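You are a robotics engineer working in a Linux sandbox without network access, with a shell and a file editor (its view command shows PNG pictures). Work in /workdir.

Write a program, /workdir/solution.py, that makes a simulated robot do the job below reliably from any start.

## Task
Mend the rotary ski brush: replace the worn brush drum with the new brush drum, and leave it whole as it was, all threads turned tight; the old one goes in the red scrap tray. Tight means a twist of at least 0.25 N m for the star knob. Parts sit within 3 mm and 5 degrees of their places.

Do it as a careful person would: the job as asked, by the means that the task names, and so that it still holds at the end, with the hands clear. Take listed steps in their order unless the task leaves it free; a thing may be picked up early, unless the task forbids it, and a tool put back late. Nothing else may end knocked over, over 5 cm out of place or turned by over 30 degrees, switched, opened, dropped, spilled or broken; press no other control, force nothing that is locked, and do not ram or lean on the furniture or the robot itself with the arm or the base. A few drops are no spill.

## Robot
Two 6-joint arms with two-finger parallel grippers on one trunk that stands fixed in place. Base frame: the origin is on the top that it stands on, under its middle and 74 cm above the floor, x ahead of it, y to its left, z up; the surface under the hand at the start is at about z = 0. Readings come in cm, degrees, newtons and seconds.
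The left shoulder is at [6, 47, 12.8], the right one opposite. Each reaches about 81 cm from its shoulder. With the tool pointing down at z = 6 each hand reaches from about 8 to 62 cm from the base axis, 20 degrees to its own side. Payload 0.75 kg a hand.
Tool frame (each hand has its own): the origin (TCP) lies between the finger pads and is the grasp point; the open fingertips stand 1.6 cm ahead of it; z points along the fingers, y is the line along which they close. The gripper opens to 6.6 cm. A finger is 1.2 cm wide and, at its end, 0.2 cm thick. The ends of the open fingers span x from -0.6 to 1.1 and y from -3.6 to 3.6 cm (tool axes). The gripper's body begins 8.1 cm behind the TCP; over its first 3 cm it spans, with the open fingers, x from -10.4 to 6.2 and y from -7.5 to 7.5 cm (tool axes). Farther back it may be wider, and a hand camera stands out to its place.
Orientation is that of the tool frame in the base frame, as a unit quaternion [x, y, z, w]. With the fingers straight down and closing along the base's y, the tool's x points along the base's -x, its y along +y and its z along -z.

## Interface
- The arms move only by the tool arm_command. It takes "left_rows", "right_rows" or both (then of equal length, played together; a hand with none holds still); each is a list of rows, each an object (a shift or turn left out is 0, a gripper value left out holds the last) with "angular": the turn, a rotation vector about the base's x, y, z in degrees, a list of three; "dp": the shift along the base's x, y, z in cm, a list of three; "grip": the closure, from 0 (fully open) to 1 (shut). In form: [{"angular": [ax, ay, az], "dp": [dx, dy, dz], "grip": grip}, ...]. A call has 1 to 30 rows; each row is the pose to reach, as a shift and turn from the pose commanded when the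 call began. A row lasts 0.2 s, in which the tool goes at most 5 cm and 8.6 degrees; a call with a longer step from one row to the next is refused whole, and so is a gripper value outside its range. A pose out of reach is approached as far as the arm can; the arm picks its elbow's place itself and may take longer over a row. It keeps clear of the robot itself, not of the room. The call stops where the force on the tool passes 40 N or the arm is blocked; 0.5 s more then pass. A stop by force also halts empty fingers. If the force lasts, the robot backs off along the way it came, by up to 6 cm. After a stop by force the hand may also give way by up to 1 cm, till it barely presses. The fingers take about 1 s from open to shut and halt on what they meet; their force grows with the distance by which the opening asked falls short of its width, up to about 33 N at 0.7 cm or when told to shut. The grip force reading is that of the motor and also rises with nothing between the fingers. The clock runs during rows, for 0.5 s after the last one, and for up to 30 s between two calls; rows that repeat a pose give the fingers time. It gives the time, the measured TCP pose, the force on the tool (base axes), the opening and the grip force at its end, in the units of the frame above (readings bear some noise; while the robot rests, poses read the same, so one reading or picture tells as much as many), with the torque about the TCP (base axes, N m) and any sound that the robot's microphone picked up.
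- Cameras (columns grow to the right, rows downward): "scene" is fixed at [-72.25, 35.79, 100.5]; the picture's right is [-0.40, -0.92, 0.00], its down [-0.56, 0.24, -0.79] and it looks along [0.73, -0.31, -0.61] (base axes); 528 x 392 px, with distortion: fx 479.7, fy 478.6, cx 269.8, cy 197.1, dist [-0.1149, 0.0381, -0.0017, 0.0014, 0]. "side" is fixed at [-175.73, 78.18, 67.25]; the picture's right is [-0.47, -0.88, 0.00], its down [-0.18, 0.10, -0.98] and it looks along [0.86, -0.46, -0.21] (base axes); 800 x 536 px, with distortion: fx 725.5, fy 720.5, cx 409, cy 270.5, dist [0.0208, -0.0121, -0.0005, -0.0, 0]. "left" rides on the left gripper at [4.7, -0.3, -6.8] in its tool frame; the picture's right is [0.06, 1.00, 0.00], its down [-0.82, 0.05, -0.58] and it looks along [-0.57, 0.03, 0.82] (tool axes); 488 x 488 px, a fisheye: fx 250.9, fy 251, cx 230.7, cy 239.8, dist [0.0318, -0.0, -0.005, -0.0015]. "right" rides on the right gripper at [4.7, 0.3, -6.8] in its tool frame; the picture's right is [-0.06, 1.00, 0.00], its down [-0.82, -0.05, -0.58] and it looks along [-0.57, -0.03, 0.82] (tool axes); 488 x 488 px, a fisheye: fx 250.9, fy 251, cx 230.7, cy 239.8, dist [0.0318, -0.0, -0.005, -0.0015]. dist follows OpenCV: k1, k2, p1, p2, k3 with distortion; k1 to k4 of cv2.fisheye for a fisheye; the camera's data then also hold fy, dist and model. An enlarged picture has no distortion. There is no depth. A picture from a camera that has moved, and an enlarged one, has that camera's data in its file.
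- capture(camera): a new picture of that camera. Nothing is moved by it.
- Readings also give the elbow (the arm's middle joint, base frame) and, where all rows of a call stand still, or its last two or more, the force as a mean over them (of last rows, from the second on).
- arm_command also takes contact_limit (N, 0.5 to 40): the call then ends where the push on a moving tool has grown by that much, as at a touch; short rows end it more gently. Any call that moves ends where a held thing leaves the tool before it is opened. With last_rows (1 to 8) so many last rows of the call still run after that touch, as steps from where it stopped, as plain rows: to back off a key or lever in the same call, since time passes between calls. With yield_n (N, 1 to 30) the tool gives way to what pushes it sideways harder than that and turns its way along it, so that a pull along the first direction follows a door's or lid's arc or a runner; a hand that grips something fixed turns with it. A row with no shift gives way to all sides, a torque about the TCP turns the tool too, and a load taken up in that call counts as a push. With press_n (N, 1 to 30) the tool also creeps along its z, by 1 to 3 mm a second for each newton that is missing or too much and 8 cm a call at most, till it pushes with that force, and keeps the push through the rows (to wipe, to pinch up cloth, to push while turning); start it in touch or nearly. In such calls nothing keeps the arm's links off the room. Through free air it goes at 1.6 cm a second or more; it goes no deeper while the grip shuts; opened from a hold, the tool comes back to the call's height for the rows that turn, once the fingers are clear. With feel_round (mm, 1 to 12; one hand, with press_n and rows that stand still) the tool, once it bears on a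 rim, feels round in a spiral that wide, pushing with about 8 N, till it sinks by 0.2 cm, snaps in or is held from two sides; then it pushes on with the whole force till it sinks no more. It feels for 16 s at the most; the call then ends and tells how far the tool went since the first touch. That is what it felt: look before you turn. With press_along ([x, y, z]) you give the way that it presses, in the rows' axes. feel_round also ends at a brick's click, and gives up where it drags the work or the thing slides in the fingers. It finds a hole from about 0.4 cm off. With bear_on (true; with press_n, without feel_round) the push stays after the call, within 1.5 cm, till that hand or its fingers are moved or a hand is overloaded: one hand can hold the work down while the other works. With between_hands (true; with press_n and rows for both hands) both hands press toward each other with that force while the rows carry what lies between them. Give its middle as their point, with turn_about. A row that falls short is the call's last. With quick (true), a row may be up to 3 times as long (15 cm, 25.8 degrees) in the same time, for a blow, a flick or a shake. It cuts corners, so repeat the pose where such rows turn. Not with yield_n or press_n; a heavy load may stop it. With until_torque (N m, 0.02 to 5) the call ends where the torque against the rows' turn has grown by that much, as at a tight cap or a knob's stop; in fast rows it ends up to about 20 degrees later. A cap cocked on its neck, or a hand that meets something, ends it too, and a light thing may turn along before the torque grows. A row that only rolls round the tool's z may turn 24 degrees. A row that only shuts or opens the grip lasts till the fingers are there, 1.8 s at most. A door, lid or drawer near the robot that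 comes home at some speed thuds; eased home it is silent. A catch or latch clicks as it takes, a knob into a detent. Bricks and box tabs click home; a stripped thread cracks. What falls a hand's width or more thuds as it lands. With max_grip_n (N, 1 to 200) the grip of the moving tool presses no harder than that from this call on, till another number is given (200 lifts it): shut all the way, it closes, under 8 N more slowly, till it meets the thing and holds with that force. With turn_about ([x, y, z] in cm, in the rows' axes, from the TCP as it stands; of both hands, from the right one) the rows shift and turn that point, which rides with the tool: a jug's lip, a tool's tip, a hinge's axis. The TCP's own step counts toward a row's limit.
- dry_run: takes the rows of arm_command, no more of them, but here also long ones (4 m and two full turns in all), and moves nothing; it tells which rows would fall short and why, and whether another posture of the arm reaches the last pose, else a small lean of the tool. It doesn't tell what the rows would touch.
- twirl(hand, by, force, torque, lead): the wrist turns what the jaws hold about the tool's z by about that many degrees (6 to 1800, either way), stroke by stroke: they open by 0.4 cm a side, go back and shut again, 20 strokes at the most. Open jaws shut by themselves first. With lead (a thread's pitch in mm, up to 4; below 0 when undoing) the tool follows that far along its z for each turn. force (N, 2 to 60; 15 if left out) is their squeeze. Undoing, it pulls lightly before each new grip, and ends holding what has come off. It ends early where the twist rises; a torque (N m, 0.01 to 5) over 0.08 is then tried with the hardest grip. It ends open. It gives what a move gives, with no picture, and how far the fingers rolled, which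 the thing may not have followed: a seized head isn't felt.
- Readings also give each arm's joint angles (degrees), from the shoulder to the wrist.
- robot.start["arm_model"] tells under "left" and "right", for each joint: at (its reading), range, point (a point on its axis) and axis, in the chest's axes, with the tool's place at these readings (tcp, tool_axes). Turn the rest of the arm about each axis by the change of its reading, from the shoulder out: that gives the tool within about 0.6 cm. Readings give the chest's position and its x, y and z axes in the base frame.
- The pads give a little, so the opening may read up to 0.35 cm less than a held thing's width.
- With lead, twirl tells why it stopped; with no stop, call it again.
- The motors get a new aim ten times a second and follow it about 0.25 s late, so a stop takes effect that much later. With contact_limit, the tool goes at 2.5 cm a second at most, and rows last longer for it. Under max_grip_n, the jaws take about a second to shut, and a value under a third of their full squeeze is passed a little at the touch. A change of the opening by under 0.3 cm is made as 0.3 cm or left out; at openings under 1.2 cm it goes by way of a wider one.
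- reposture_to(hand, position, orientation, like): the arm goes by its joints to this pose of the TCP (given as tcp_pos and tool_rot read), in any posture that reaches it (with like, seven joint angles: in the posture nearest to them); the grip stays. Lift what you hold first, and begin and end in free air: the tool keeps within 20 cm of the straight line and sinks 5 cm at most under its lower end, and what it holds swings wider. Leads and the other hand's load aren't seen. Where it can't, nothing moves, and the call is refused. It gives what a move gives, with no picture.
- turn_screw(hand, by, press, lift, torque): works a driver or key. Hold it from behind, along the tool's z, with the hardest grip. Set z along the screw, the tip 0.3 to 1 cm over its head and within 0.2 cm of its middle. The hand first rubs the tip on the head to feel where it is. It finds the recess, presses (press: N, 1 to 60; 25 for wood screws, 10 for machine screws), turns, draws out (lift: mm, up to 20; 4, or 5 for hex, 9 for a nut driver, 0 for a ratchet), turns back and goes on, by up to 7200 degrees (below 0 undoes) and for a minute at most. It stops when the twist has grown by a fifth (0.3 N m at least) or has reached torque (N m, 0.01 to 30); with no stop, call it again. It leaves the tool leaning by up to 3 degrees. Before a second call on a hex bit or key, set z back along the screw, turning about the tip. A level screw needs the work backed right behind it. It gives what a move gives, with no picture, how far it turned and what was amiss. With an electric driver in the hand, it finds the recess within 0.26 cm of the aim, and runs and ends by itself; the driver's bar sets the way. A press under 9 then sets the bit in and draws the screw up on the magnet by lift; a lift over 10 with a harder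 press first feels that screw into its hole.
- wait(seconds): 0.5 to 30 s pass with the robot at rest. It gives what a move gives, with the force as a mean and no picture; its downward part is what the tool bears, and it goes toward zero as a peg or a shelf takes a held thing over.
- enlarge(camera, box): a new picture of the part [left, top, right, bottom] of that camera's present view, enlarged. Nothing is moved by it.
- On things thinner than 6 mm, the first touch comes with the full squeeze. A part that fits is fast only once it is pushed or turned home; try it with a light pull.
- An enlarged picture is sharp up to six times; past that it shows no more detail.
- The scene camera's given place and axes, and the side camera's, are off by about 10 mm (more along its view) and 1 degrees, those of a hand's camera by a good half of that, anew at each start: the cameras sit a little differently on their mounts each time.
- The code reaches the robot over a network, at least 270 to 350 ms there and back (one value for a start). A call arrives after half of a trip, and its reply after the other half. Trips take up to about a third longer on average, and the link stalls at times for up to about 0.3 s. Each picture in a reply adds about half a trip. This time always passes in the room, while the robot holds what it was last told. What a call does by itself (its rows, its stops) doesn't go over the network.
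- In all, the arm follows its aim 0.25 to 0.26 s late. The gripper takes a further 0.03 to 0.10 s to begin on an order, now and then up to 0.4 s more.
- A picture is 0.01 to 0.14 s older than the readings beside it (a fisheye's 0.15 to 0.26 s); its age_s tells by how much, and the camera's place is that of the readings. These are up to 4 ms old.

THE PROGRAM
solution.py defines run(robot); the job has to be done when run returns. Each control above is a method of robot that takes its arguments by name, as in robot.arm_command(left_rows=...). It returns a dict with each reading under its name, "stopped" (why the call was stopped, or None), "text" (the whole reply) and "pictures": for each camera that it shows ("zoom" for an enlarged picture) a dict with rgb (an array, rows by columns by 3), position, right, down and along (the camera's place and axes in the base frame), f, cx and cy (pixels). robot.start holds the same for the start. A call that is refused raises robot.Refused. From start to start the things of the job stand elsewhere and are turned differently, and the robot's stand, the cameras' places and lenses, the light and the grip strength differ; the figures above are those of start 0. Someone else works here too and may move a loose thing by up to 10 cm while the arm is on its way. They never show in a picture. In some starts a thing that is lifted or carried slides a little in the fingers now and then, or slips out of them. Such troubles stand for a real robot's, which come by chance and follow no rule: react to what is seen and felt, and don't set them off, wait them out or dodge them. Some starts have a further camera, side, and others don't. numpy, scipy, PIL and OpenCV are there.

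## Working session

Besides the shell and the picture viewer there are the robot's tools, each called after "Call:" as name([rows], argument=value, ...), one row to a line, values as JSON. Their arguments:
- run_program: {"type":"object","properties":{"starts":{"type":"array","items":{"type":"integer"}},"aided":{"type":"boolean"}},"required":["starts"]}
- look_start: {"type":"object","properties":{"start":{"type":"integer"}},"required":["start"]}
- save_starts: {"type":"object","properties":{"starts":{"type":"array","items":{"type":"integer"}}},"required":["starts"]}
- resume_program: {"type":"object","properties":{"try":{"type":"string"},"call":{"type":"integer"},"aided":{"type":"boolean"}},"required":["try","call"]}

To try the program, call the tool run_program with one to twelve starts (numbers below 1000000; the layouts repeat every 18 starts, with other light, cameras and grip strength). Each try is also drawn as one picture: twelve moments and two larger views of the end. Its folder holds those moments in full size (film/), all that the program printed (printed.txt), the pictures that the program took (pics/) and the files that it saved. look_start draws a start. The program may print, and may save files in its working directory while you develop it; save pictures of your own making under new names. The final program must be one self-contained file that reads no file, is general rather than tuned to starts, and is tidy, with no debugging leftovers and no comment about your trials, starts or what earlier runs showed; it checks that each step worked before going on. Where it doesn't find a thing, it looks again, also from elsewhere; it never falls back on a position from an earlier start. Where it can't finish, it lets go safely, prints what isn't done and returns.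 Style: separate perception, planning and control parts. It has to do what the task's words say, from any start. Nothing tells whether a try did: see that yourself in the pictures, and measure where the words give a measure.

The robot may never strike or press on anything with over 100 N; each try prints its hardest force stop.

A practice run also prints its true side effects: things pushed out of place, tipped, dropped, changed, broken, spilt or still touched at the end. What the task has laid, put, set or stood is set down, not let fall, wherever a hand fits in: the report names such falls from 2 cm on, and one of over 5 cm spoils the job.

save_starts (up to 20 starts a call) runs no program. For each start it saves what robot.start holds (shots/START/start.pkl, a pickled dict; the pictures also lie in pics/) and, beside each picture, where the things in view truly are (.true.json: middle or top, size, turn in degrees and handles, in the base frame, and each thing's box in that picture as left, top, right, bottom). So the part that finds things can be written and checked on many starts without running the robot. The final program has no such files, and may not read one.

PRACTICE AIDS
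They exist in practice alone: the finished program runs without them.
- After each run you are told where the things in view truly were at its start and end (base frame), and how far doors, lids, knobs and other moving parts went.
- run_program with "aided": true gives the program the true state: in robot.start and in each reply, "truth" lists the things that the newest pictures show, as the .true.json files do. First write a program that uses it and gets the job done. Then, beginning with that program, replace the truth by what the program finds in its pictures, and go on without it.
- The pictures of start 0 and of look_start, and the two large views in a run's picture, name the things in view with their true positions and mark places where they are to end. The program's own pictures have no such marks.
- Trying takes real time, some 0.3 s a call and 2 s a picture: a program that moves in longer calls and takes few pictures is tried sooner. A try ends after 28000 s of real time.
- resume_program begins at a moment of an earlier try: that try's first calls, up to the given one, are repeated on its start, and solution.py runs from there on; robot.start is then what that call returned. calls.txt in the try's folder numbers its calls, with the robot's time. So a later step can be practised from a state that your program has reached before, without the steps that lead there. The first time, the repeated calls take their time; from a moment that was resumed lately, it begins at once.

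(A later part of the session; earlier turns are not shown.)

```bash
cd /workdir; cat src/00*.py src/10_geometry.py src/20_vision.py src/30_shapes.py
```

```text
import itertools
from dataclasses import dataclass

import cv2
import numpy as np
from scipy.ndimage import distance_transform_edt, map_coordinates
from scipy.optimize import least_squares
from scipy.spatial.transform import Rotation


class Mishap(Exception):
    """A step did not work. It may be tried again."""


# =============================================================================
# Geometry (cm and degrees; a pose is a 4 x 4 matrix)
# =============================================================================

UP = np.array([0.0, 0.0, 1.0])


def rotation(vector):
    return Rotation.from_rotvec(vector, degrees=True).as_matrix()


def turn_of(matrix):
    return Rotation.from_matrix(matrix[:3, :3]).as_rotvec(degrees=True)


def pose(position=(0, 0, 0), axes=None):
    result = np.eye(4)
    result[:3, 3] = position
    if axes is not None:
        result[:3, :3] = axes
    return result


def upright(position, yaw=0.0):
    return pose(position, rotation(yaw * UP))


def nudge(six):
    """The pose of a shift (first three values) and a turn (last three)."""
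    return pose(six[:3], rotation(six[3:]))


def gap(target, origin):
    """The shift and turn, in base axes, that lead from origin to target."""
    return np.r_[target[:3, 3] - origin[:3, 3], turn_of(target[:3, :3] @ origin[:3, :3].T)]


def moved(origin, shift=(0, 0, 0), turn=(0, 0, 0)):
    return pose(origin[:3, 3] + shift, rotation(turn) @ origin[:3, :3])


def swung(origin, pivot, angle):
    """A pose after a turn about the vertical through pivot."""
    return upright(pivot, angle) @ pose(-np.asarray(pivot)) @ origin


def at_height(transform, height):
    return moved(transform, (height - transform[2, 3]) * UP)


def plumbed(transform, height):
    """A tilted pose, set upright about the point at this height on its axis."""
    return upright(apply(transform, height * UP) - height * UP, yaw_of(transform))


def apart(first, second):
    """How far two poses are from each other, seen from above."""
    return np.linalg.norm(first[:2, 3] - second[:2, 3])


def apply(transform, points):
    return np.asarray(points, float) @ transform[:3, :3].T + transform[:3, 3]


def inverse(transform):
    return np.linalg.inv(transform)


def yaw_of(transform):
    return yaw_toward(transform[:3, 0])


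def yaw_toward(direction):
    return np.degrees(np.arctan2(direction[1], direction[0]))


def tilt_of(transform):
    return np.degrees(np.arccos(np.clip(transform[2, 2], -1, 1)))


def wrap(angle, period=360.0):
    return (angle + period / 2) % period - period / 2


def heading(azimuth):
    return np.array([np.cos(np.radians(azimuth)), np.sin(np.radians(azimuth)), 0.0])


def leaning(azimuth, lean):
    """Tool axes with the wrist toward azimuth, the jaws level and the camera on top."""
    return rotation(azimuth * UP) @ rotation([0, lean + 180, 0])


def line(origin, target, step=2.5, turn_step=7.0):
    """Poses on the straight way from origin (left out) to target."""
    way = gap(target, origin)
    count = int(np.ceil(max(np.linalg.norm(way[:3]) / step, np.linalg.norm(way[3:]) / turn_step, 1)))
    return [moved(origin, way[:3] * k / count, way[3:] * k / count) for k in range(1, count + 1)]


class Kinematics:
    """The right arm's chain, from the model that the robot gives."""

    def __init__(self, start):
        model = start["arm_model"]["right"]
        chest = np.array(start["chest position"])
        self.live = [k for k, axis in enumerate(model["axis"]) if any(axis)]
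        self.zero = np.array(model["at"])[self.live]
        self.range = np.array(model["range"])[self.live]
        self.axes = np.array(model["axis"])[self.live]
        self.axes /= np.linalg.norm(self.axes, axis=1, keepdims=True)
        self.points = np.array(model["point"])[self.live] + chest
        tool_axes = Rotation.from_matrix(np.array(model["tool_axes"]).T).as_matrix()
        self.tool = pose(np.array(model["tcp"]) + chest, tool_axes)

    def chain(self, joints):
        """The tool's pose, and each joint's axis and point."""
        link = np.eye(4)
        axes, points = [], []
        turns = rotation(self.axes * (joints - self.zero)[:, None])
        for axis, point, turn in zip(self.axes, self.points, turns):
            axes.append(link[:3, :3] @ axis)
            points.append(link[:3, :3] @ point + link[:3, 3])
            link = link @ pose(point - turn @ point, turn)
        return link @ self.tool, np.array(axes), np.array(points)

    def forward(self, joints):
        return self.chain(joints)[0]

    def jacobian(self, joints):
        tool, axes, points = self.chain(joints)
        return tool, np.vstack([np.radians(np.cross(axes, tool[:3, 3] - points)).T, axes.T])

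    def solve(self, target, joints):
        """The joint angles near the given ones that reach target, or None."""
        joints = np.array(joints, float)
        for _ in range(30):
            tool, jacobian = self.jacobian(joints)
            error = gap(target, tool)
            if np.abs(error).max() < 1e-3:
                return joints
            step = np.linalg.solve(jacobian.T @ jacobian + 1e-6 * np.eye(6), jacobian.T @ error)
            joints += step * min(1.0, 25.0 / np.abs(step).max())
        return None

    def posture(self, target):
        """The joint angles that reach target with the elbow up and the wrist bent down, or None."""
        wrist = apply(target @ inverse(self.tool), self.points[4]) - self.points[0]
        joints = np.array([yaw_toward(wrist), 0, 90, 0, 90, 0])
        straight = self.forward(joints)
        tilt = Rotation.align_vectors([target[:3, 2]], [straight[:3, 2]])[0].as_matrix()
        joints[5] = yaw_of((tilt @ straight[:3, :3]).T @ target[:3, :3]) * np.sign(self.axes[5] @ self.tool[:3, 2])
        joints = self.solve(target, joints)
        return None if joints is None else wrap(joints)


# =============================================================================
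# Perception: pictures and the fitting of outlines to them
# =============================================================================

FAINT_EDGE = 0.015              # change of log colour per pixel, over the grain, at which an edge counts half


class View:
    """A picture with its lens and the pose of its camera."""

    def __init__(self, picture, camera=None):
        self.picture = picture
        self.rgb = picture["rgb"]
        axes = np.array([picture["right"], picture["down"], picture["along"]]).T
        self.stated = pose(picture["position"], Rotation.from_matrix(axes).as_matrix())
        self.camera = self.stated if camera is None else camera
        self.tone = cv2.GaussianBlur(np.log(self.rgb.astype(np.float32) + 12), (0, 0), 0.9)
        self.hidden = np.zeros(self.rgb.shape[:2], bool)

    def pixels(self, points):
        """Where points, given in the camera's own axes, fall in the picture."""
        lens = self.picture
        x, y, z = np.moveaxis(points, -1, 0)
        if lens.get("model") == "fisheye":
            radius = np.hypot(x, y) + 1e-9
            angle = np.minimum(np.arctan2(radius, z), 1.45)
            scale = angle * np.polyval([*lens["dist"][::-1], 1], angle ** 2) / radius
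            x, y = x * scale, y * scale
        else:
            x, y = x / np.maximum(z, 1e-3), y / np.maximum(z, 1e-3)
            if lens.get("model") == "radial":
                k1, k2, p1, p2, k3 = lens["dist"]
                r2 = np.minimum(x * x + y * y, 1.5)
                gain = np.polyval([k3, k2, k1, 1], r2)
                x, y = (x * gain + 2 * p1 * x * y + p2 * (r2 + 2 * x * x),
                        y * gain + 2 * p2 * x * y + p1 * (r2 + 2 * y * y))
        return np.stack([lens["f"] * x + lens["cx"], lens.get("fy", lens["f"]) * y + lens["cy"]], -1)

    def project(self, points):
        return self.pixels(apply(inverse(self.camera), points))

    def shows(self, pixels, margin=2):
        size = np.array(self.rgb.shape[1::-1])
        return ((pixels > margin) & (pixels < size - 1 - margin)).all(-1) & ~self.hidden[self.index(pixels)]

    def hide(self, corners):
        """Marks what lies behind the convex body with these corners as not shown."""
        edges = np.concatenate([np.linspace(a, b, 6) for a, b in itertools.combinations(corners, 2)])
        mask = np.zeros(self.hidden.shape, np.uint8)
        cv2.fillConvexPoly(mask, cv2.convexHull(np.clip(self.project(edges), -1e4, 1e4).astype(np.int32)), 1)
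        self.hidden |= cv2.dilate(mask, np.ones((13, 13), np.uint8)) > 0

    def scale(self, point):
        """Pixels to the centimetre at a point."""
        return self.picture["f"] / np.linalg.norm(point - self.camera[:3, 3])

    def index(self, pixels):
        column, row = np.moveaxis(np.clip(np.rint(pixels), 0, np.array(self.rgb.shape[1::-1]) - 1), -1, 0).astype(int)
        return row, column

    def within(self, mask, points):
        pixels = self.project(points)
        return self.shows(pixels) & mask[self.index(pixels)]

    def trace(self, points, ahead):
        """An outline's pixels, and there its unit directions along and outward."""
        pixels = self.project(points)
        along = self.project(ahead) - pixels
        along /= np.linalg.norm(along, axis=-1, keepdims=True) + 1e-12
        return pixels, along, np.stack([-along[..., 1], along[..., 0]], -1)

    def edges(self, outline, reach):
        """The few strongest edges within reach pixels across each point of an outline: their offsets and merits."""
        pixels, along, outward = self.trace(outline.points, outline.ahead)
        steps = np.arange(-max(reach, 10) - 1, max(reach, 10) + 1.01, 0.5)
        across = pixels[:, None] + steps[None, :, None] * outward[:, None]
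        profile = sum(sample(self.tone, across + side * along[:, None]) for side in (-2.4, -0.8, 0.8, 2.4)) / 4
        slope = profile[:, 2:] - profile[:, :-2]
        strength = np.linalg.norm(slope, axis=2)
        before, at, after = strength[:, :-2], strength[:, 1:-1], strength[:, 2:]
        offsets = steps[2:-2] + 0.25 * np.clip((before - after) / (before - 2 * at + after - 1e-9), -1, 1)
        expected = np.einsum("nsc,nc->ns", slope[:, 1:-1], outline.contrast) > 0.015
        faint = FAINT_EDGE + 2 * np.percentile(strength, 30, axis=1, keepdims=True)
        merits = (at >= after) * (at > before) * (np.abs(offsets) < reach) * at ** 3 / (at ** 3 + faint ** 3)
        merits *= np.where(expected | ~outline.contrast.any(1)[:, None], 1, 0.7) * self.shows(pixels)[:, None]
        best = np.argsort(-merits, axis=1)[:, :3 + reach // 6]
        return np.take_along_axis(offsets, best, 1), np.take_along_axis(merits, best, 1)

    def gradient(self, blur):
        tone = cv2.GaussianBlur(self.tone, (0, 0), blur)
        return [cv2.Sobel(tone, cv2.CV_32F, k, 1 - k) * blur / 8 for k in (1, 0)]

    def matcher(self, outline, blur):
        """A function that tells how well the picture's gradients follow each of many placings of an outline."""
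        dx, dy = self.gradient(blur)
        groups = []
        for contrast in np.unique(outline.contrast, axis=0):
            if contrast.any():
                gx, gy = dx @ contrast, dy @ contrast
                field = np.dstack([gx, gy]) / np.sqrt(gx * gx + gy * gy + (0.08 if is_hue(contrast) else 0.02) ** 2)[..., None]
            else:
                xx, xy, yy = (dx * dx).mean(2), (dx * dy).mean(2), (dy * dy).mean(2)
                field = np.dstack([xx - yy, 2 * xy]) / (xx + yy + 0.01 ** 2)[..., None]
            groups.append(((outline.contrast == contrast).all(1), 1 if contrast.any() else 2, field @ (1, -1j)))

        def match(points, ahead):
            pixels, _, outward = self.trace(points, ahead)
            score = np.zeros(points.shape[:2])
            for some, power, field in groups:
                score[:, some] = (field[self.index(pixels[:, some])] * (outward[:, some] @ (1, 1j)) ** power).real
            return mean_of_shown(score, self.shows(pixels))

        return match


def mean_of_shown(values, shown):
    return (values * shown).sum(-1) / np.maximum(shown.sum(-1), 0.45 * shown.shape[-1])


def sample(image, pixels):
    pixels = pixels.astype(np.float32)
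    return cv2.remap(image, pixels[..., 0], pixels[..., 1], cv2.INTER_LINEAR, borderMode=cv2.BORDER_REPLICATE)


@dataclass
class Outline:
    """Points on edges, a point just ahead of each, and the change of log colour outward (0: any)."""
    points: np.ndarray
    ahead: np.ndarray
    contrast: np.ndarray

    def __add__(self, other):
        return Outline(*(np.concatenate([a, b]) for a, b in zip(vars(self).values(), vars(other).values())))

    def __getitem__(self, some):
        return Outline(self.points[some], self.ahead[some], self.contrast[some])

    def at(self, transform):
        return Outline(apply(transform, self.points), apply(transform, self.ahead), self.contrast)


ANY = (0, 0, 0)
TEAL = (1, -0.5, -0.5)
ORANGE = (-1, 0.3, 0.7)
BLUE = (0.8, 0.2, -1)
RED = (-1, 0.5, 0.5)
DARK = (0.33, 0.33, 0.33)
LIGHT = (-0.33, -0.33, -0.33)


def is_hue(contrast):
    return np.any(contrast) and abs(np.sum(contrast)) < 0.1


def polyline(corners, count, contrast=ANY, closed=False):
    corners = np.array(corners, float)
    first, second = (corners, np.roll(corners, -1, 0)) if closed else (corners[:-1], corners[1:])
    share = (0.08 + 0.84 * (np.arange(count) + 0.5) / count)[:, None]
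    points, ahead = ((first[:, None] + (share + lead) * (second - first)[:, None]).reshape(-1, 3) for lead in (0, 1e-3))
    return Outline(points, ahead, np.tile(np.array(contrast, float), (len(points), 1)))


def circle(radius, height, count, contrast=ANY, span=(0, 360)):
    angles = span[0] + (np.arange(count) + 0.5) / count * (span[1] - span[0])
    points, ahead = (np.array([radius * heading(a + lead) + height * UP for a in angles]) for lead in (0, 0.05))
    return Outline(points, ahead, np.tile(np.array(contrast, float), (count, 1)))


def rectangle(length, width, height, count, contrast=ANY):
    corners = [(x * length / 2, y * width / 2, height) for x, y in ((1, -1), (1, 1), (-1, 1), (-1, -1))]
    return polyline(corners, count, contrast, closed=True)


def best_step(offsets, merits, slopes, stiffness, values, reach):
    """The change of some values that lays most points on an edge, when the points move by slopes.
    An outline has several edges near it, so this is tried from many starts."""
    doubt = np.linalg.inv(slopes.T @ slopes / len(slopes) / (0.25 * reach) ** 2 + stiffness)
    steps = np.random.default_rng(0).multivariate_normal(0 * values, doubt, 12 * reach)
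    steps[0] = 0
    for scale in np.geomspace(max(reach / 4, 1), 0.8, 7):
        support = merits / (1 + ((offsets - (steps @ slopes.T)[..., None]) / scale) ** 2) ** 2
        nearest = support.argmax(2)[..., None]
        weight, aim = (np.take_along_axis(a, nearest, 2) for a in (support, offsets[None]))
        steps = np.linalg.solve(slopes.T @ (weight * slopes) + stiffness,
                                slopes.T @ (weight * aim) - (stiffness @ values)[:, None])[..., 0]
    return steps[np.argmax(weight.sum((1, 2)) - 0.5 * ((values + steps) ** 2 @ stiffness).sum(1))]


def fit_pose(view, outline, guess, spread, reaches, pivot=(0, 0, 0)):
    """The pose at which an outline lies on edges, and the share of it that does.
    It is sought about as far from guess as spread: three shifts, then the turns about pivot
    round the picture's width, round the level line across that, and round the vertical."""
    centre = guess @ pose(pivot)
    axes = rotation(yaw_of(view.camera) * UP)
    stiffness = np.diag(1 / np.array(spread, float) ** 2)

    def placed(values):
        return moved(centre, values[:3], axes @ values[3:]) @ pose(-np.array(pivot))

    values = np.zeros(6)
    for reach in reaches:
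        laid = outline.at(placed(values))
        pixels, _, outward = view.trace(laid.points, laid.ahead)
        shifts = [view.project(apply(placed(values + 1e-3 * unit), outline.points)) - pixels for unit in np.eye(6)]
        slopes = (np.array(shifts) * outward).sum(2).T / 1e-3
        values = values + best_step(*view.edges(laid, reach), slopes, stiffness, values, reach)
    laid = outline.at(placed(values))
    offsets, merits = view.edges(laid, 3)
    hits = (merits * (np.abs(offsets) < 1.3)).max(1)
    return placed(values), float(mean_of_shown(hits, view.shows(view.project(laid.points))))


def pose_scores(view, outline, guess, shifts, yaws, blur, count):
    """How well an outline matches at all the given yaws (rows) and shifts (columns) about guess."""
    outline = outline[::max(1, len(outline.points) // count)]
    match, scores = view.matcher(outline, blur), []
    for yaw in yaws:
        turned = outline.at(moved(guess, turn=yaw * UP))
        for some in np.array_split(shifts[:, None], 1 + len(shifts) // 1000):
            scores.append(match(turned.points + some, turned.ahead + some))
    return np.concatenate(scores).reshape(len(yaws), -1)


def search_pose(view, outline, guess, shifts, yaws=(0,), blur=2.0, count=70):
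    """The best of those poses, and its score."""
    scores = pose_scores(view, outline, guess, shifts, yaws, blur, count)
    yaw, shift = np.unravel_index(scores.argmax(), scores.shape)
    return moved(guess, shifts[shift], yaws[yaw] * UP), float(scores.max())


def grid(*axes):
    """All the combinations of offsets; each axis is given as (extent, step)."""
    spans = [np.arange(-round(extent / step), round(extent / step) + 1) * step for extent, step in axes]
    return np.array(list(itertools.product(*spans)))


# =============================================================================
# Perception: the shapes of the fingers and of the parts
# =============================================================================

FINGER_EDGES = (                                     # in tool axes, y counted from the fingertip
    ((0.739, 0.007, 1.6), (-0.255, -0.013, 1.6), 6),
    ((-0.255, -0.013, 1.6), (-2.076, 0.509, -3.42), 16),
    ((0.742, 0.173, 1.6), (1.604, 2.069, -2.62), 14),
    ((0.739, 0.007, 1.6), (1.861, 0.604, -4.02), 10),
    ((0.037, 0.201, -0.32), (-1.224, 0.553, -3.92), 6),
    ((0.142, 0.209, -0.32), (1.081, 0.616, -4.62), 6),
)
FINGER_CORNERS = ((0.74, 0, 1.6), (-0.26, 0, 1.6), (-3, 0.7, -6), (-3, 4, -6), (1.9, 2.1, -2.6), (2.6, 3.5, -5.5))


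def finger_outline(opening):
    edges = [polyline([a, b], count) for a, b, count in FINGER_EDGES]
    finger = sum(edges[1:], edges[0]).at(pose([0, opening / 2, 0]))
    return finger + finger.at(np.diag([1, -1, 1, 1]))


def star_outline(height):
    lobe = ((0, 2.065), (9.2, 1.94), (18.25, 1.655), (30, 1.48), (41.75, 1.655), (50.8, 1.94))
    corners = [radius * heading(60 * k + angle) + height * UP for k in range(6) for angle, radius in lobe]
    return polyline(corners, 2, closed=True)


def guard_outline(height):
    return (circle(3.9, height, 50, ORANGE, (-5, 185))
            + polyline([(-3.86, -0.675, height), (-2.2, -0.995, height)], 6, ORANGE)
            + polyline([(2.2, -0.995, height), (3.86, -0.675, height)], 6, ORANGE))


def hexagon(radius, height, contrast):
    return polyline([radius * heading(60 * k) + height * UP for k in range(6)], 4, contrast, closed=True)


def flanks(first, last, half_width, height, count, contrast):
    """The two sides of a round body that lies along x."""
    side = polyline([(first, -half_width, height), (last, -half_width, height)], count, contrast)
    return side + side.at(upright((first + last, 0, 0), 180))


def arch(x, radius, bulge, contrast):
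    """Its end: a half circle that bulges up (1) or down (-1)."""
    spokes = [heading(angle) * radius for angle in np.linspace(-75, 75, 1 + int(5 * radius))]
    return polyline([(x, np.sign(x) * aside, bulge * up) for up, aside, _ in spokes], 1, contrast)


@dataclass(frozen=True, eq=False)
class Thing:
    """What is known of a thing beforehand. Its origin is the middle of its foot."""
    name: str
    outline: Outline        # its edges as seen from above
    face: float             # the height of most of those
    period: float           # the turn after which it looks the same; 0 for a round thing
    size: tuple             # half length, half width, rounding, height

    @property
    def radius(self):
        return np.hypot(*self.size[:2]) + self.size[2]

    @property
    def hull(self):
        """Points round its foot and round its face."""
        rim = np.array([self.radius * heading(azimuth) for azimuth in range(0, 360, 30)])
        return np.r_[[(0, 0, 0)], rim, rim + self.face * UP]


@dataclass(frozen=True, eq=False)
class Part(Thing):
    """A thing that sits on the stand's shaft."""
    seat: float             # the height of its foot there
    width: float            # what the jaws read when they hold it
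    grasp: float            # how far over its foot the TCP then is
    setback: float = 0      # and how far back from its axis
    bore: float = 0         # how far over its foot its bore begins
    key: float = 0          # the turn from one way that it fits to the next; 0 if any will do
    flats: float = 0        # the turn from one way to grip it to the next; 0 if any will do


@dataclass(frozen=True, eq=False)
class Fallen(Thing):
    """A part that lies on its side. The origin is under its middle, and x points to its upper end."""
    part: Part
    lie: np.ndarray         # the part's own pose in these axes
    pinch: tuple            # how far from its foot the fingertips take hold of it, and how far past its axis


ARM_FOOT = np.array([6.0, -47.0, 0.0])
ROBOT_BLOCKS = [(upright((0, 0, 0)), (0, 0, 5.5, 60)),              # the trunk
                (upright(ARM_FOOT), (0, 0, 10, 3)), (upright(ARM_FOOT), (0, 0, 6, 20))]
SHAFT_TIP = 13.2
SHAFT_SIZE = (0, 0, 0.8, SHAFT_TIP)
THREAD = 0.72                   # how far the knob is from its seat when it leaves the thread
TRAY_FLOOR = 0.4
PLATE = rectangle(14, 11, 1.26, 20, TEAL)

STAND = Thing("stand", PLATE, 1.26, 180, (7, 5.5, 0, 1.3))
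WHOLE_BRUSH = Thing("brush", PLATE + guard_outline(11.28), 1.26, 360, STAND.size)
TRAY = Thing("scrap tray", rectangle(14, 12, 3, 16, RED), 3, 180, (7, 6, 0, 3))
KNOB = Part("star knob", star_outline(2.22) + circle(0.49, 2.3, 16), 2.22, 60, (0, 0, 2.1, 2.3),
            seat=12.4, width=3.55, grasp=1.7, flats=60)
GUARD = Part("dust guard", guard_outline(8.08) + circle(0.445, 9.2, 16), 8.08, 360, (0, 0, 3.9, 9.2),
             seat=3.2, width=2.18, grasp=9.6, setback=0.85, bore=7.8, key=360)
DISC = Part("clamp disc", circle(2.17, 1.17, 60) + circle(0.51, 1.2, 20), 1.2, 0, (0, 0, 2.2, 1.2),
            seat=9.8, width=4.28, grasp=1.55, setback=0.6)
WORN_DRUM = Part("worn drum", circle(1.87, 7, 40) + circle(2.68, 6.6, 40) + hexagon(0.62, 7, DARK), 7, 60, (0, 0, 2.7, 7),
                 seat=2.8, width=5.22, grasp=5.5)
NEW_DRUM = Part("new drum", circle(1.87, 7, 40, BLUE) + circle(2.7, 6.6, 40, LIGHT) + hexagon(0.62, 7, DARK), 7, 60, (0, 0, 2.7, 7),
                seat=2.8, width=5.18, grasp=5.5, key=60)
PARTS = (KNOB, GUARD, DISC, WORN_DRUM, NEW_DRUM)


def lying(part, outline, axis, roll, period, pinch):
    """A fallen form. Its outline is given about the middle of its axis, and axis is the pose of that."""
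    half_length = part.size[3] / 2
    lie = axis @ pose((-half_length, 0, 0), rotation([0, 90, 0]) @ rotation(roll * UP))
    return Fallen(f"fallen {part.name}", outline.at(axis), 3.5, period, (half_length, part.radius, 0, 5.4), part, lie, pinch)


def lying_drum(drum, contrast):
    outline = flanks(-3, 3, 2.68, 0.2, 16, contrast) + arch(3.1, 2.68, 1, contrast) + arch(-3.1, 2.68, 1, contrast)
    return lying(drum, outline, pose((0, 0, 2.7)), roll=0, period=180, pinch=(4.3, 1.3))


LYING_HUB = flanks(3.8, 4.6, 1.19, 0, 3, ORANGE) + arch(4.6, 1.19, 1, ORANGE)
TROUGH = (flanks(-4.6, 3.48, 3.87, 0.5, 16, ORANGE) + arch(-4.6, 3.65, -1, ORANGE)
          + polyline([(3.48, -3.84, 0.68), (3.48, -1.5, 1.13)], 6, ORANGE)
          + polyline([(3.48, 1.5, 1.13), (3.48, 3.84, 0.68)], 6, ORANGE))
DOME = flanks(-4.6, 3.48, 3.87, 0.5, 10, ORANGE) + arch(-4.6, 3.9, 1, ORANGE) + arch(3.48, 3.9, 1, ORANGE)
FALLEN = (lying(GUARD, TROUGH + LYING_HUB, pose((0, 0, 3.9)), roll=-90, period=360, pinch=(8.3, 0.45)),
          lying(GUARD, DOME + LYING_HUB, pose((0, 0, 1.17), rotation([0, -6, 0])), roll=90, period=360, pinch=(8.3, 0.45)),
          lying_drum(WORN_DRUM, ANY), lying_drum(NEW_DRUM, LIGHT))


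def forms_of(thing):
    """All the ways in which a thing may be found."""
    whole = thing.part if isinstance(thing, Fallen) else thing
    return [whole] + [fallen for fallen in FALLEN if fallen.part is whole]

cat: 'src/00*.py': No such file or directory
```

```bash
cd /workdir; cat src/35_finding.py src/50_arm.py src/55_calib.py
```

```text
# =============================================================================
# Perception: finding things, and the bare top between them
# =============================================================================

MAP_CORNER = np.array([-15.0, -90.0])
MAP_SIZE = (95, 120)            # cells of 1 cm
CLUTTER_HEIGHT = 28.0           # what is neither bare top nor a known thing is taken to be this tall
OVER_ALL = CLUTTER_HEIGHT + 2
REACH = 62.0                    # how far from the arm's foot a thing is sought
SURE = 0.58                     # a thing is seen when this share of its outline lies on edges


def bare_pixels(view):
    """The pixels that show the bare top: the largest region without edges."""
    tone = cv2.GaussianBlur(view.tone, (0, 0), 1.0)
    slope = np.hypot(*(cv2.Sobel(tone, cv2.CV_32F, k, 1 - k) / 8 for k in (0, 1))).max(2)
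    light = view.rgb.max(2)
    smooth = (slope < max(0.02, 4.5 * np.percentile(slope[light > 25], 25))) & ~view.hidden & (light > 12)
    smooth = cv2.morphologyEx(smooth.astype(np.uint8), cv2.MORPH_OPEN, np.ones((5, 5), np.uint8))
    _, labels, stats, _ = cv2.connectedComponentsWithStats(smooth, connectivity=4)
    return labels == 1 + stats[1:, cv2.CC_STAT_AREA].argmax()


def likely_pixels(view, thing):
    """The pixels where the middle of the thing may be: off the bare top, and by its hue if it has one."""
    bare, contrast = bare_pixels(view), thing.outline.contrast[0]
    if not is_hue(contrast):
        return ~bare
    hue = view.tone @ np.float32(contrast)
    return ~bare & (distance_transform_edt(hue > np.median(hue[bare]) - 0.3) < 4 * max(thing.size[:3]))


def block_distance(points, place, size):
    """How far points are from an upright block with rounded corners."""
    local = apply(inverse(place), points)
    beyond = np.abs(local[..., :2]) - size[:2]
    aside = np.linalg.norm(np.maximum(beyond, 0), axis=-1) + np.minimum(beyond.max(-1), 0) - size[2]
    return column_distance(aside, local[..., 2] - size[3])


def column_distance(aside, above):
    return np.hypot(np.maximum(aside, 0), np.maximum(above, 0)) + np.minimum(np.maximum(aside, above), 0)


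def signed_distance(mask):
    return distance_transform_edt(~mask) - distance_transform_edt(mask)


def look_up(field, points):
    return map_coordinates(field, np.moveaxis(points[..., :2] - MAP_CORNER, -1, 0), order=1, mode="nearest")


class Table:
    """Where the known things are, and a map of what else takes up room."""

    def __init__(self):
        self.places = {}                                    # of what stands on the top
        self.stack = [WORN_DRUM, DISC, GUARD, KNOB]         # what sits on the shaft, from below
        self.cells = np.dstack([np.moveaxis(np.indices(MAP_SIZE), 0, -1) + MAP_CORNER, np.zeros(MAP_SIZE)])
        self.bare = np.zeros(MAP_SIZE, bool)
        self.clutter = np.full(MAP_SIZE, 99.0)

    def seat(self, part):
        return at_height(self.places[STAND], part.seat)

    def form_of(self, part):
        """The form in which a part is on the top, or None if it is not known to be there."""
        return next((form for form in forms_of(part) if form in self.places), None)

    def forget(self, part):
        self.places.pop(self.form_of(part), None)
        if part in self.stack:
            self.stack.remove(part)

    def blocks(self, ignore=()):
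        blocks = ROBOT_BLOCKS + [(place, thing.size) for thing, place in self.places.items() if thing not in ignore]
        if STAND in self.places and STAND not in ignore:
            blocks += [(self.places[STAND], SHAFT_SIZE)] + [(self.seat(part), part.size) for part in self.stack]
        return blocks

    def distance(self, points, ignore=()):
        """How far points are from all that stands on the top."""
        clutter = column_distance(look_up(self.clutter, points), points[..., 2] - CLUTTER_HEIGHT)
        return np.min([clutter] + [block_distance(points, *block) for block in self.blocks(ignore)], 0)

    def map_bare(self, views):
        self.bare = np.any([view.within(bare_pixels(view), self.cells) for view in views], 0)
        self.clutter = np.full(MAP_SIZE, 99.0)

    def map_clutter(self):
        known = np.any([block_distance(self.cells + 0.5 * UP, *block) < 3.5 for block in self.blocks()], 0)
        cores = signed_distance(~self.bare & ~known) < -3.5
        self.clutter = signed_distance(cores) - 3.0

    def spots(self, view, thing, step):
        """Points on the top, this far apart, where the map and the picture allow that the thing stands."""
        points = grid((47, step), (60, step), (0, 1)) + np.r_[MAP_CORNER + np.array(MAP_SIZE) / 2, 0]
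        points = points[look_up(signed_distance(self.bare), points) < 1.5 + max(thing.size[:3])]
        points = points[(look_up(self.clutter, points) > -1) & (np.linalg.norm(points - ARM_FOOT, axis=1) < REACH)]
        for other, place in self.places.items():
            if other not in forms_of(thing) and isinstance(other, (Part, Fallen)):
                points = points[np.linalg.norm(points[:, :2] - place[:2, 3], axis=1) > 2.5]
        rays = np.linspace(points + thing.face * UP, view.camera[:3, 3], 12)
        hidden = ((look_up(self.clutter, rays) < -3) & (rays[..., 2] < CLUTTER_HEIGHT)).any(0)
        return points[view.within(likely_pixels(view, thing), rays[0]) & ~hidden]


def rough_places(thing, view, table):
    """The few places at which one wide picture suggests the thing."""
    step = np.clip(max(thing.size[:3]) / 4.5, 0.5, 1.0)
    spots, yaws = table.spots(view, thing, step), np.arange(0, thing.period or 10, 10)
    if len(spots):
        scores = pose_scores(view, thing.outline, np.eye(4), spots, yaws, blur=3 * step, count=28)
        for _ in range(4):
            yaw, spot = np.unravel_index(scores.argmax(), scores.shape)
            if scores[yaw, spot] > 0.2:
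                yield upright(spots[spot], yaws[yaw])
            scores[:, np.linalg.norm(spots - spots[spot], axis=1) < 3] = 0


def likely_places(forms, views, table):
    """The places at which a thing may be in one of these forms, first those on which wide pictures agree best."""
    near = grid((1.8, 0.3), (1.8, 0.3), (0, 1))
    found = []
    for form, guess in [(form, guess) for form in forms for view in views for guess in rough_places(form, view, table)]:
        checks = [(*search_pose(view, form.outline, guess, near, (-5, 0, 5), blur=1.2), view) for view in views]
        found.append((sum(max(score, 0) ** 3 for _, score, _ in checks), form, *max(checks, key=lambda check: check[1])))
    places = []
    for _, form, guess, score, view in sorted(found, key=lambda entry: -entry[0]):
        if score > 0.3 and all(apart(guess, place) > 3 for place in places):
            place, _ = fit_pose(view, form.outline, guess, (1, 1, 0.01, 0.01, 0.01, 10), (4, 3))
            places.append(upright(place[:3, 3], yaw_of(place)))
    return places


def has_its_hue(view, thing, place):
    """Whether the picture shows the thing's hue just inside its outline. The worn drum is told by not being blue."""
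    hue = thing.outline.contrast[0]
    if not is_hue(hue):
        return thing is not WORN_DRUM or not has_its_hue(view, NEW_DRUM, place)
    outline = thing.outline[(thing.outline.contrast == hue).all(1)].at(place)
    pixels, _, outward = view.trace(outline.points, outline.ahead)
    inside = sample(view.tone, (pixels - 4 * outward)[None])[0]
    return mean_of_shown(inside @ hue < -0.3, view.shows(pixels)) > 0.4


def fit_thing(view, thing, guess, reach, rise=0.0, turn=30.0, tilt=(0, 0)):
    """The pose that best fits a thing to a close picture, and how sure that is. It is sought within reach of guess
    sideways, within rise up and down, and turned and tilted (forward, sideways) by about so many degrees."""
    face = thing.face * UP
    step = max(reach / 14, 0.05)
    turn = min(turn, thing.period / 2)
    shifts = grid((reach, step), (reach, step), (rise, 0.4))
    blur = max(1.5, 0.5 * step * view.scale(apply(guess, face)))
    rough, _ = search_pose(view, thing.outline, guess, shifts, grid((turn, 6))[:, 0], blur, count=45)
    spread = np.array([1, 1, max(rise, 0.15), *tilt, min(turn, 30)]) + 0.005
    found, share = fit_pose(view, thing.outline, rough, spread, (24, 18, 12, 8, 4)[0 if tilt[1] else 2:], face)
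    to_camera = view.camera[:3, 3] - apply(found, face)
    from_above = to_camera @ found[:3, 2] > 0.4 * np.linalg.norm(to_camera)
    at_its_height = abs(found[2, 3] - guess[2, 3]) < rise + 0.03 * max(13, np.linalg.norm(to_camera))
    plausible = from_above and at_its_height and has_its_hue(view, thing, found)
    return found if any(tilt) else plumbed(found, thing.face), share * plausible


def identify(view, forms, guess, **leeway):
    """Which of these forms a close picture shows near guess, and its pose; None for the pose if it shows none."""
    form, place, share = max(((form, *fit_thing(view, form, guess, **leeway)) for form in forms), key=lambda fit: fit[2])
    return form, place if share > SURE else None


def sight(view, thing, guess, **leeway):
    return identify(view, [thing], guess, **leeway)[1]


# =============================================================================
# Control: the arm and its camera
# =============================================================================

FULL_OPENING = 6.6
LIGHT_PULL = 9.0                                              # N as read: over the friction, under the stand's weight
JOINT_SLACK = np.array([0.25, 0.4, 0.5, 0.18, 0.12, 0.22])    # how far friction makes a joint trail its aim
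USUAL_SAG = np.array([0, -0.5, -0.5, 0, 0.05, 0])             # how far weight does
JOINT_SCATTER = 0.17                                          # and how unevenly it comes to rest


class Arm:
    """The right arm. All poses that it takes and gives are true ones, as far as it is calibrated."""

    def __init__(self, robot):
        self.robot = robot
        self.chain = Kinematics(robot.start)
        self.shoulder = self.chain.points[0]
        self.joint_offsets = np.zeros(6)
        self.flange = np.eye(4)
        self.load = None                # the part in the jaws
        self.hold = np.eye(4)           # its pose in the tool's axes
        self.read(robot.start)
        self.sag = USUAL_SAG.copy()
        self.sag_doubt = np.full(6, 0.1)
        self.aim = self.joints + self.sag
        self.goal = self.pose
        self.lens = View(robot.start["pictures"]["right"])
        self.stated_mount = inverse(self.chain.forward(self.joints)) @ self.lens.stated
        self.mount = self.stated_mount

    def read(self, reply):
        self.opening = reply["right_grip_width"]
        self.pull = -reply["right_wrist_force"][2]
        self.twist = reply["right_wrist_torque"][2]
        coarse = np.array(reply["right_joint angles"])[self.chain.live]
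        tool, jacobian = self.chain.jacobian(coarse)
        self.joints = coarse + np.linalg.pinv(jacobian[:3]) @ (reply["right_tcp_pos"] - tool[:3, 3])

    def pose_at(self, joints):
        return self.chain.forward(joints + self.joint_offsets) @ self.flange

    @property
    def pose(self):
        return self.pose_at(self.joints)

    @property
    def height(self):
        return self.pose[2, 3]

    def posture(self, target):
        joints = self.chain.posture(target @ inverse(self.flange))
        return None if joints is None else joints - self.joint_offsets

    def joint_path(self, poses):
        path = [self.joints + self.joint_offsets]
        for target in poses:
            path.append(self.chain.solve(target @ inverse(self.flange), path[-1]))
            if path[-1] is None:
                raise Mishap("a pose is out of the arm's reach")
        return np.array(path) - self.joint_offsets

    def sweep(self, origin, target):
        """Poses on the way from origin (left out) to target on which all joints turn evenly."""
        first, last = self.posture(origin), self.posture(target)
        if first is None or last is None:
            raise Mishap("a pose is out of the arm's reach")
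        way = [self.pose_at(joints) for joints in np.linspace(first, last, 11)]
        steps = np.array([gap(b, a) for a, b in zip(way, way[1:])]).reshape(-1, 2, 3)
        count = int(np.ceil(10 * (np.linalg.norm(steps, axis=2) / (4, 7)).max() + 1e-6))
        return [self.pose_at(joints) for joints in np.linspace(first, last, count + 1)[1:]]

    def rows(self, stated_poses):
        origin = self.chain.forward(self.aim)
        return [{"dp": way[:3].tolist(), "angular": way[3:].tolist()} for way in (gap(p, origin) for p in stated_poses)]

    def can_take(self, target):
        """Whether the arm would come down to this pose, and a little nearer, without meeting itself."""
        nearer = moved(target, -0.3 * heading(yaw_toward(target[:3, 3] - self.shoulder)))
        high = [at_height(end, max(20, end[2, 3])) for end in (self.pose, nearer)]
        way = self.joint_path([high[0], *self.sweep(*high)[::3], high[1], nearer])[1:]
        reply = self.robot.dry_run(right_rows=self.rows(self.chain.forward(joints + self.sag) for joints in way))
        return "would fall short" not in reply["text"]

    def play(self, aims, opening=None):
        """Sets the jaws, then takes the joints' aims through the given ones. Tells whether nothing stopped it."""
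        steps = [self.chain.forward(self.aim)]
        for aim in aims:
            steps += line(steps[-1], self.chain.forward(aim), 4.8, 8.4)
        steps = steps[opening is None:]
        stopped = False
        while steps and not stopped:
            batch, steps = steps[:30], steps[30:]
            rows = self.rows(batch)
            if opening is not None:
                rows[0]["grip"] = 1 - min(opening, FULL_OPENING) / FULL_OPENING
            reply = self.robot.arm_command(right_rows=rows)
            self.read(reply)
            self.aim = self.chain.solve(batch[-1], self.joints)
            stopped = bool(reply["stopped"]) or "out of reach" in reply["text"]
        if stopped:
            self.read(self.robot.wait(seconds=1.0))
            self.start_afresh()
        if self.load and self.opening < self.load.width - 0.7:
            part, self.load = self.load, None
            raise Mishap(f"the {part.name} slipped out of the fingers")
        return not stopped

    def start_afresh(self):
        """After a call that ended early, the arm is told to stay where it is."""
        self.aim = self.joints.copy()
        self.sag_doubt += 0.1

    def follow(self, poses, opening=None, free=True):
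        """Goes through poses, aiming each joint ahead by as much as it trails.
        From a move through free air it learns how far the joints sag."""
        path = self.joint_path(poses)
        lead = np.clip(self.aim - self.joints - self.sag, -JOINT_SLACK, JOINT_SLACK)
        aims = []
        for before, after in zip(path, path[1:]):
            share = np.clip(np.abs(after - before) / 0.2, 0, 1)
            lead = lead + share * (np.sign(after - before) * JOINT_SLACK - lead)
            aims.append(after + self.sag + lead)
        self.goal = poses[-1]
        self.sag_doubt += 0.002 + (0.006 * np.ptp(path[:, 1:5], axis=0).max()) ** 2
        if not self.play(aims, opening):
            raise Mishap("the arm was stopped on its way")
        if free:
            telling = np.abs(path[-1] - path[max(-3, -len(path))]) > 0.4
            gain = telling * self.sag_doubt / (self.sag_doubt + JOINT_SCATTER ** 2)
            self.sag += gain * (path[-1] - self.joints)
            self.sag_doubt *= 1 - gain

    def go(self, target, opening=None, free=True):
        self.follow(line(self.pose, target), opening, free)

    def settle(self, target):
        """Comes down to target till the hand is right over its place."""
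        for _ in range(3):
            self.go(moved(target, 0.8 * UP))
            self.go(target)
            if apart(self.pose, target) < 0.12:
                break

    def lower(self, poses):
        """Goes down through poses, one at a time, till it meets something. Tells whether it did."""
        usual = np.clip(self.height - self.goal[2, 3], -0.15, 0.1)
        for target in poses:
            if target[2, 3] < self.height:
                self.follow([target], free=False)
                lag = self.height - target[2, 3]
                if lag > usual + 0.28:
                    return True
                usual += 0.4 * (lag - usual)
        return False

    def ease(self):
        """Stops pressing or pulling."""
        self.go(at_height(self.goal, self.height), free=False)

    def rises(self):
        """Pulls lightly on what the jaws hold. Tells whether that came along; if not, it eases off."""
        start = self.height
        for lift in np.arange(0.3, 2, 0.25):
            self.go(at_height(self.goal, start + lift), free=False)
            if self.pull > LIGHT_PULL:
                break
            if self.height > start + 0.7:
                return True
        self.go(at_height(self.goal, start), free=False)
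        return False

    def feel_for_hole(self):
        self.read(self.robot.arm_command(right_rows=[{}] * 3, press_n=6, press_along=[0, 0, -1], feel_round=5))
        self.start_afresh()
        self.goal = at_height(self.goal, self.height)

    def grip(self, opening):
        self.play([], opening)

    def view(self, picture, through_load=False):
        """A picture of the hand's camera with its true pose, and with the fingers and the load masked."""
        view = View(picture)
        view.joints = self.chain.posture(view.stated @ inverse(self.stated_mount))
        view.tool = self.pose_at(view.joints)
        view.camera = view.tool @ self.mount
        for side in (1, -1):
            view.hide(apply(view.tool, (np.array(FINGER_CORNERS) + (0, self.opening / 2, 0)) * (1, side, 1)))
        if self.load and not through_load:
            view.hide(apply(view.tool @ self.hold, self.load.hull))
        return view

    def look(self):
        return self.view(self.robot.capture(camera="right")["pictures"]["right"])

    def look_at(self, point, radius, through_load=False):
        """An enlarged picture of the hand's camera that takes in a ball of this radius about point."""
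        self.lens.camera = self.pose @ self.mount
        size = np.array(self.lens.rgb.shape[1::-1])
        angle = np.arctan(radius / np.linalg.norm(point - self.lens.camera[:3, 3]))
        half = np.clip(self.lens.picture["f"] * angle, size.min() / 12, size.min() / 2)
        centre = np.clip(self.lens.project(point), half, size - half)
        box = [int(round(v)) for v in (*(centre - half), *(centre + half))]
        return self.view(self.robot.enlarge(camera="right", box=box)["pictures"]["zoom"], through_load)


def calibrate_mount(arm, picture):
    """Finds the camera's true seat on the hand from the fingers in its picture. Tells whether it did."""
    view, fingers = View(picture, arm.stated_mount), finger_outline(arm.opening)
    shifts = grid((1.2, 0.1), (1.2, 0.1), (2.1, 0.15)) @ arm.stated_mount[:3, :3].T
    guess, _ = search_pose(view, fingers, np.eye(4), shifts, blur=1.2)
    found, share = fit_pose(view, fingers, guess, (1, 1, 1, 0.2, 0.2, 0.2), (4, 3, 2))
    arm.mount = inverse(found) @ arm.stated_mount
    return share > 0.5


def calibrate_joints(arm, sightings):
    """Finds the joints' offsets from sightings (joint readings, pose in the camera's axes) of the stand.
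    Gives the stand's pose, or None if the sightings don't agree."""
    first = arm.pose_at(sightings[0][0]) @ arm.mount @ sightings[0][1]
    tip = pose(SHAFT_TIP * UP)
    scatter = np.repeat([0.05, 0.2], 3)

    def unpack(values):
        arm.joint_offsets = np.r_[0, values[:5]]
        arm.flange = nudge(values[5:11])
        return upright(np.r_[first[:2, 3], 0] + values[11:14], yaw_of(first) + values[14])

    def misses(values):
        stand = unpack(values)
        errors = [gap(arm.pose_at(joints) @ arm.mount @ seen @ tip, stand @ tip) for joints, seen in sightings]
        return np.r_[(np.array(errors) / scatter).ravel(),
                     values[:5] / 2.0, values[5:8] / 0.05, values[8:11] / 0.5, values[13] / 0.15]

    result = least_squares(misses, np.zeros(15), loss="soft_l1", f_scale=2.0)
    stand = unpack(result.x)
    worst = np.abs(result.fun[:6 * len(sightings)]).reshape(-1, 6).max(1)
    return stand if (worst < 4).sum() >= 4 else None
```

```bash
cd /workdir; cat src/60_planning.py
```

```text
# =============================================================================
# Planning: where the hand has room
# =============================================================================

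LEAN = 42                       # puts the camera over the part and keeps the shoulder off the trunk
STEEP_LEANS = (50, 60, 70, -50, -60, -70, -80)      # below 0 the camera is underneath
SHOULDER_LIMIT = 76.0           # past this turn of the first joint the arm meets the trunk
USUAL_SIDE = -86                # where the wrist best lies, counted from the direction away from the shoulder
USUAL_REACH = 32.0
FINGERTIP_SETBACK = 1.6         # standing back this far, the hand holds a part with its very tips
FINGERTIP = np.array([0.24, 0, 1.6])
HAND_BALLS = np.array([         # x, y, z in tool axes, and radius
    (0.2, 3.4, 0.9, 0.7), (0.2, -3.4, 0.9, 0.7), (0.0, 3.9, -1.5, 1.4), (0.0, -3.9, -1.5, 1.4),
    (0.0, 4.2, -4.7, 2.2), (0.0, -4.2, -4.7, 2.2), (0.0, 5.0, -9.8, 2.8), (0.0, -5.0, -9.8, 2.8),
    (-9.3, 1.0, -10.6, 1.5), (-9.3, -1.0, -10.6, 1.5), (-7.5, 0.0, -13.0, 3.2), (-5.0, 0.0, -10.5, 2.4),
    (5.0, 0.0, -9.0, 3.2), (0.0, 0.0, -11.0, 3.5), (0.0, 0.0, -16.0, 4.5), (0.0, 0.0, -21.0, 5.5),
])


def hand_pose(position, azimuth, lean=LEAN):
    return pose(position, leaning(azimuth, lean))


def azimuth_of(tool):
    """The direction in which the wrist lies, seen from the TCP."""
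    return np.degrees(np.arctan2(-tool[0, 1], tool[1, 1]))


def over_top(tool):
    """How far the hand stays over the top."""
    return (apply(tool, HAND_BALLS[:, :3])[:, 2] - HAND_BALLS[:, 3]).min()


def grasp_pose(part, place, azimuth, setback=None):
    setback = part.setback if setback is None else setback
    return hand_pose(place[:3, 3] + part.grasp * UP + setback * heading(azimuth), azimuth)


def putting(hold, position, azimuth):
    """The hand's pose that stands a held part upright at position, with the wrist toward azimuth."""
    tool = pose(position) @ inverse(hold)
    return swung(tool, position, azimuth - azimuth_of(tool))


class Planner:
    """Chooses poses and ways for the hand among the things on the table."""

    def __init__(self, arm, table):
        self.arm = arm
        self.table = table

    def clearance(self, tool, ignore=()):
        """The least gap between the hand and anything else."""
        return float((self.table.distance(apply(tool, HAND_BALLS[:, :3]), ignore) - HAND_BALLS[:, 3]).min())

    def room(self, tool):
        """The same for the hand with what it carries."""
        room = self.clearance(tool)
        if self.arm.load:
            hull = apply(tool @ self.arm.hold, self.arm.load.hull)
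            room = min(room, self.table.distance(hull).min(), hull[:, 2].min())
        return room

    def freedom(self, tool):
        """How many degrees the joints stay from their limits in this pose."""
        joints = self.arm.posture(tool)
        if joints is None:
            return -np.inf
        low, high = self.arm.chain.range.T
        return min((joints - low).min(), (high - joints).min(), SHOULDER_LIMIT - abs(joints[0]))

    def outward(self, place):
        return yaw_toward(place[:3, 3] - self.arm.shoulder)

    def comfort(self, tool, ignore=()):
        """How well the hand can work in this pose and come down to it; minus infinity if not at all."""
        clearance = self.clearance(tool, ignore)
        if clearance < -1:
            return -np.inf
        freedom = min(self.freedom(tool), self.freedom(at_height(tool, 24)))
        if freedom < 1:
            return -np.inf
        unusual = abs(wrap(azimuth_of(tool) - self.outward(tool) - USUAL_SIDE))
        return min(clearance, 4) - 3 * max(0, 1.5 - clearance) + 0.2 * min(freedom, 10) - 0.012 * unusual

    def azimuths(self, place, yaw=0.0, step=0):
        """The directions to consider for the wrist at a place, at whole steps from yaw."""
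        outward = self.outward(place)
        return [outward + side for side in wrap(np.arange(0, 360, step or 10) + yaw - outward) if side < 35]

    def choose(self, tools, merits, purpose):
        """The best of some poses among those that the arm can take."""
        for k in np.argsort(merits)[::-1]:
            if np.isfinite(merits[k]) and self.arm.can_take(tools[k]):
                return tools[k]
        raise Mishap(f"the hand has no room to {purpose}")

    def seatings(self, part, hold):
        """The hand's poses in which a part, held like this, sits on the shaft."""
        seat = self.table.seat(part)
        azimuths = self.azimuths(seat, azimuth_of(seat @ inverse(hold)), part.key)
        return [putting(hold, seat[:3, 3], azimuth) for azimuth in azimuths]

    def seating(self, part, hold):
        tools = self.seatings(part, hold)
        return self.choose(tools, [self.comfort(tool, [STAND]) for tool in tools], f"fit the {part.name}")

    def taking_off(self, part):
        tools = [grasp_pose(part, self.table.seat(part), azimuth) for azimuth in self.azimuths(self.table.seat(part))]
        return self.choose(tools, [self.comfort(tool, [STAND]) for tool in tools], f"take off the {part.name}")

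    def grasps(self, part, place):
        """The ways to pick a part up, and their merits. They allow for how it will have to sit on the shaft."""
        tools, merits = [], []
        for azimuth in self.azimuths(place, yaw_of(place), part.flats):
            for share in (0, 0.5, 1):
                tool = grasp_pose(part, place, azimuth, part.setback + share * (FINGERTIP_SETBACK - part.setback))
                merit = self.comfort(tool, [part]) - 3 * share
                if part.key and np.isfinite(merit):
                    merit += max([-10] + [self.comfort(end, [STAND]) for end in self.seatings(part, inverse(tool) @ place)])
                tools.append(tool)
                merits.append(merit)
        return tools, merits

    def picking_up(self, part):
        return self.choose(*self.grasps(part, self.table.places[part]), f"pick up the {part.name}")

    def raising(self, fallen):
        """The hand's pose that pinches a fallen part so that a turn of the wrist stands it up."""
        height, depth = fallen.pinch
        tools, merits = [], []
        for end, azimuth, lean in itertools.product(np.arange(0, 360, fallen.period), range(0, 360, 30), STEEP_LEANS):
            stood = hand_pose(height * UP - np.sign(lean) * depth * heading(azimuth), azimuth, lean) @ pose(-FINGERTIP)
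            tool = moved(self.table.places[fallen], turn=end * UP) @ fallen.lie @ stood
            if min(over_top(stood), over_top(tool)) > 0.5:
                tools.append(tool)
                merits.append(self.comfort(tool, [fallen]) + min(over_top(stood), 3) - 0.1 * abs(lean) - 4 * abs(tool[2, 1]))
        return self.choose(tools, merits, f"pick up the {fallen.name}")

    def strokes(self, middle_of_knob):
        """The middle azimuth and the lean with which the hand best swings through a sixth of a turn."""
        for lean in (LEAN, LEAN + 4, LEAN + 8):
            middles = self.azimuths(pose(middle_of_knob), step=5)
            comforts = [self.comfort(hand_pose(middle_of_knob, azimuth, lean), [STAND]) for azimuth in sorted(middles)]
            merits = np.lib.stride_tricks.sliding_window_view(comforts, 13).min(1)
            if np.isfinite(merits.max()):
                return sorted(middles)[6 + merits.argmax()], lean
        raise Mishap("the hand has no room to turn the knob")

    def tray_poses(self, hold):
        floor = at_height(self.table.places[TRAY], TRAY_FLOOR)
        tools = [putting(hold, floor[:3, 3], azimuth) for azimuth in self.azimuths(floor)]
        return tools, [self.comfort(tool, [TRAY, WORN_DRUM]) for tool in tools]

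    def reserved(self):
        """Hand poses that are still to come, so that nothing gets put in their way."""
        table = self.table
        tools = [self.best(*self.tray_poses(inverse(grasp_pose(WORN_DRUM, np.eye(4), 0))))]
        tools += [self.best(*self.grasps(NEW_DRUM, table.places[NEW_DRUM]))] if NEW_DRUM in table.places else []
        stand = table.seat(NEW_DRUM)
        return tools + [grasp_pose(NEW_DRUM, stand, self.outward(stand) + USUAL_SIDE + turn) for turn in (-30, 0, 30)]

    @staticmethod
    def best(tools, merits):
        return tools[int(np.argmax(merits))]

    def free_spots(self, part):
        """Points on the bare top where a part is in nobody's way, and the merit of each."""
        table = self.table
        spots = table.cells[::2, ::2].reshape(-1, 3)
        spots = spots[look_up(signed_distance(table.bare), spots) < -part.radius - 2]
        hands = np.concatenate([np.c_[apply(tool, HAND_BALLS[:, :3]), HAND_BALLS[:, 3]] for tool in self.reserved()])
        aside = np.linalg.norm(spots[:, None, :2] - hands[:, :2], axis=2) - part.radius
        spare = (column_distance(aside, hands[:, 2] - part.size[3]) - hands[:, 3]).min(1)
        spare = np.minimum(spare, table.distance(spots) - part.radius - 1)
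        reach = np.linalg.norm(spots - self.arm.shoulder * (1, 1, 0), axis=1)
        way = np.linalg.norm(spots - table.places[STAND][:3, 3], axis=1)
        merits = np.minimum(spare, 4) - 0.15 * np.abs(reach - USUAL_REACH) - 0.02 * way
        return spots[spare > 1], merits[spare > 1]

    def parking(self, part, hold):
        """The hand's pose that sets a held part down out of the way, turned so that it is easy to fit again."""
        stand = self.table.places[STAND]
        natural = azimuth_of(stand @ inverse(hold)) - self.outward(stand) if part.key == 360 else USUAL_SIDE
        options = []
        for spot, merit in zip(*self.free_spots(part)):
            for side in USUAL_SIDE + np.arange(-80, 81, 20):
                tool = putting(hold, spot, self.outward(pose(spot)) + side)
                options.append((tool, merit - (0.05 if part.key == 360 else 0.01) * abs(wrap(side - natural))))
        options.sort(key=lambda option: -option[1] - min(self.clearance(option[0]), 4))
        rated = ((tool, merit + self.comfort(tool)) for tool, merit in options)
        options = list(itertools.islice((option for option in rated if np.isfinite(option[1])), 60))
        return self.choose([tool for tool, _ in options], [merit for _, merit in options], f"set the {part.name} down")

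    def viewpoint(self, target, back, height):
        """A pose at least this high over the top, and so far back from target, from which the camera sees it."""
        options = list(itertools.product({height, max(height, OVER_ALL)}, (back, back + 6), self.azimuths(target, step=20)))
        tools = [hand_pose(np.r_[target[:2, 3], level] + far * heading(azimuth), azimuth) for level, far, azimuth in options]
        merits = [self.comfort(tool) + min(self.room(tool), 2) - 0.1 * level - far for tool, (level, far, _) in zip(tools, options)]
        return self.choose(tools, merits, "look")

    def route(self, target):
        """The lowest clear way to target: up, across and down."""
        start = self.arm.pose
        if apart(start, target) < 0.5 and abs(wrap(azimuth_of(start) - azimuth_of(target))) < 5:
            return line(start, target)
        enough = min(2.5, *(self.room(at_height(end, 42)) - 0.5 for end in (start, target)))
        best, best_room = None, -1.0
        for height in np.arange(min(start[2, 3], target[2, 3]), 42, 2.0):
            ends = [at_height(end, max(height, end[2, 3])) for end in (start, target)]
            if min(map(self.freedom, ends)) > -1:
                across = self.arm.sweep(*ends)
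                room = min(map(self.room, across))
                if room > best_room + 0.3 or room >= enough:
                    best, best_room = line(start, ends[0]) + across + line(ends[1], target), room
                if room >= enough:
                    break
        if best is None:
            raise Mishap("there is no clear way for the hand")
        return best
```

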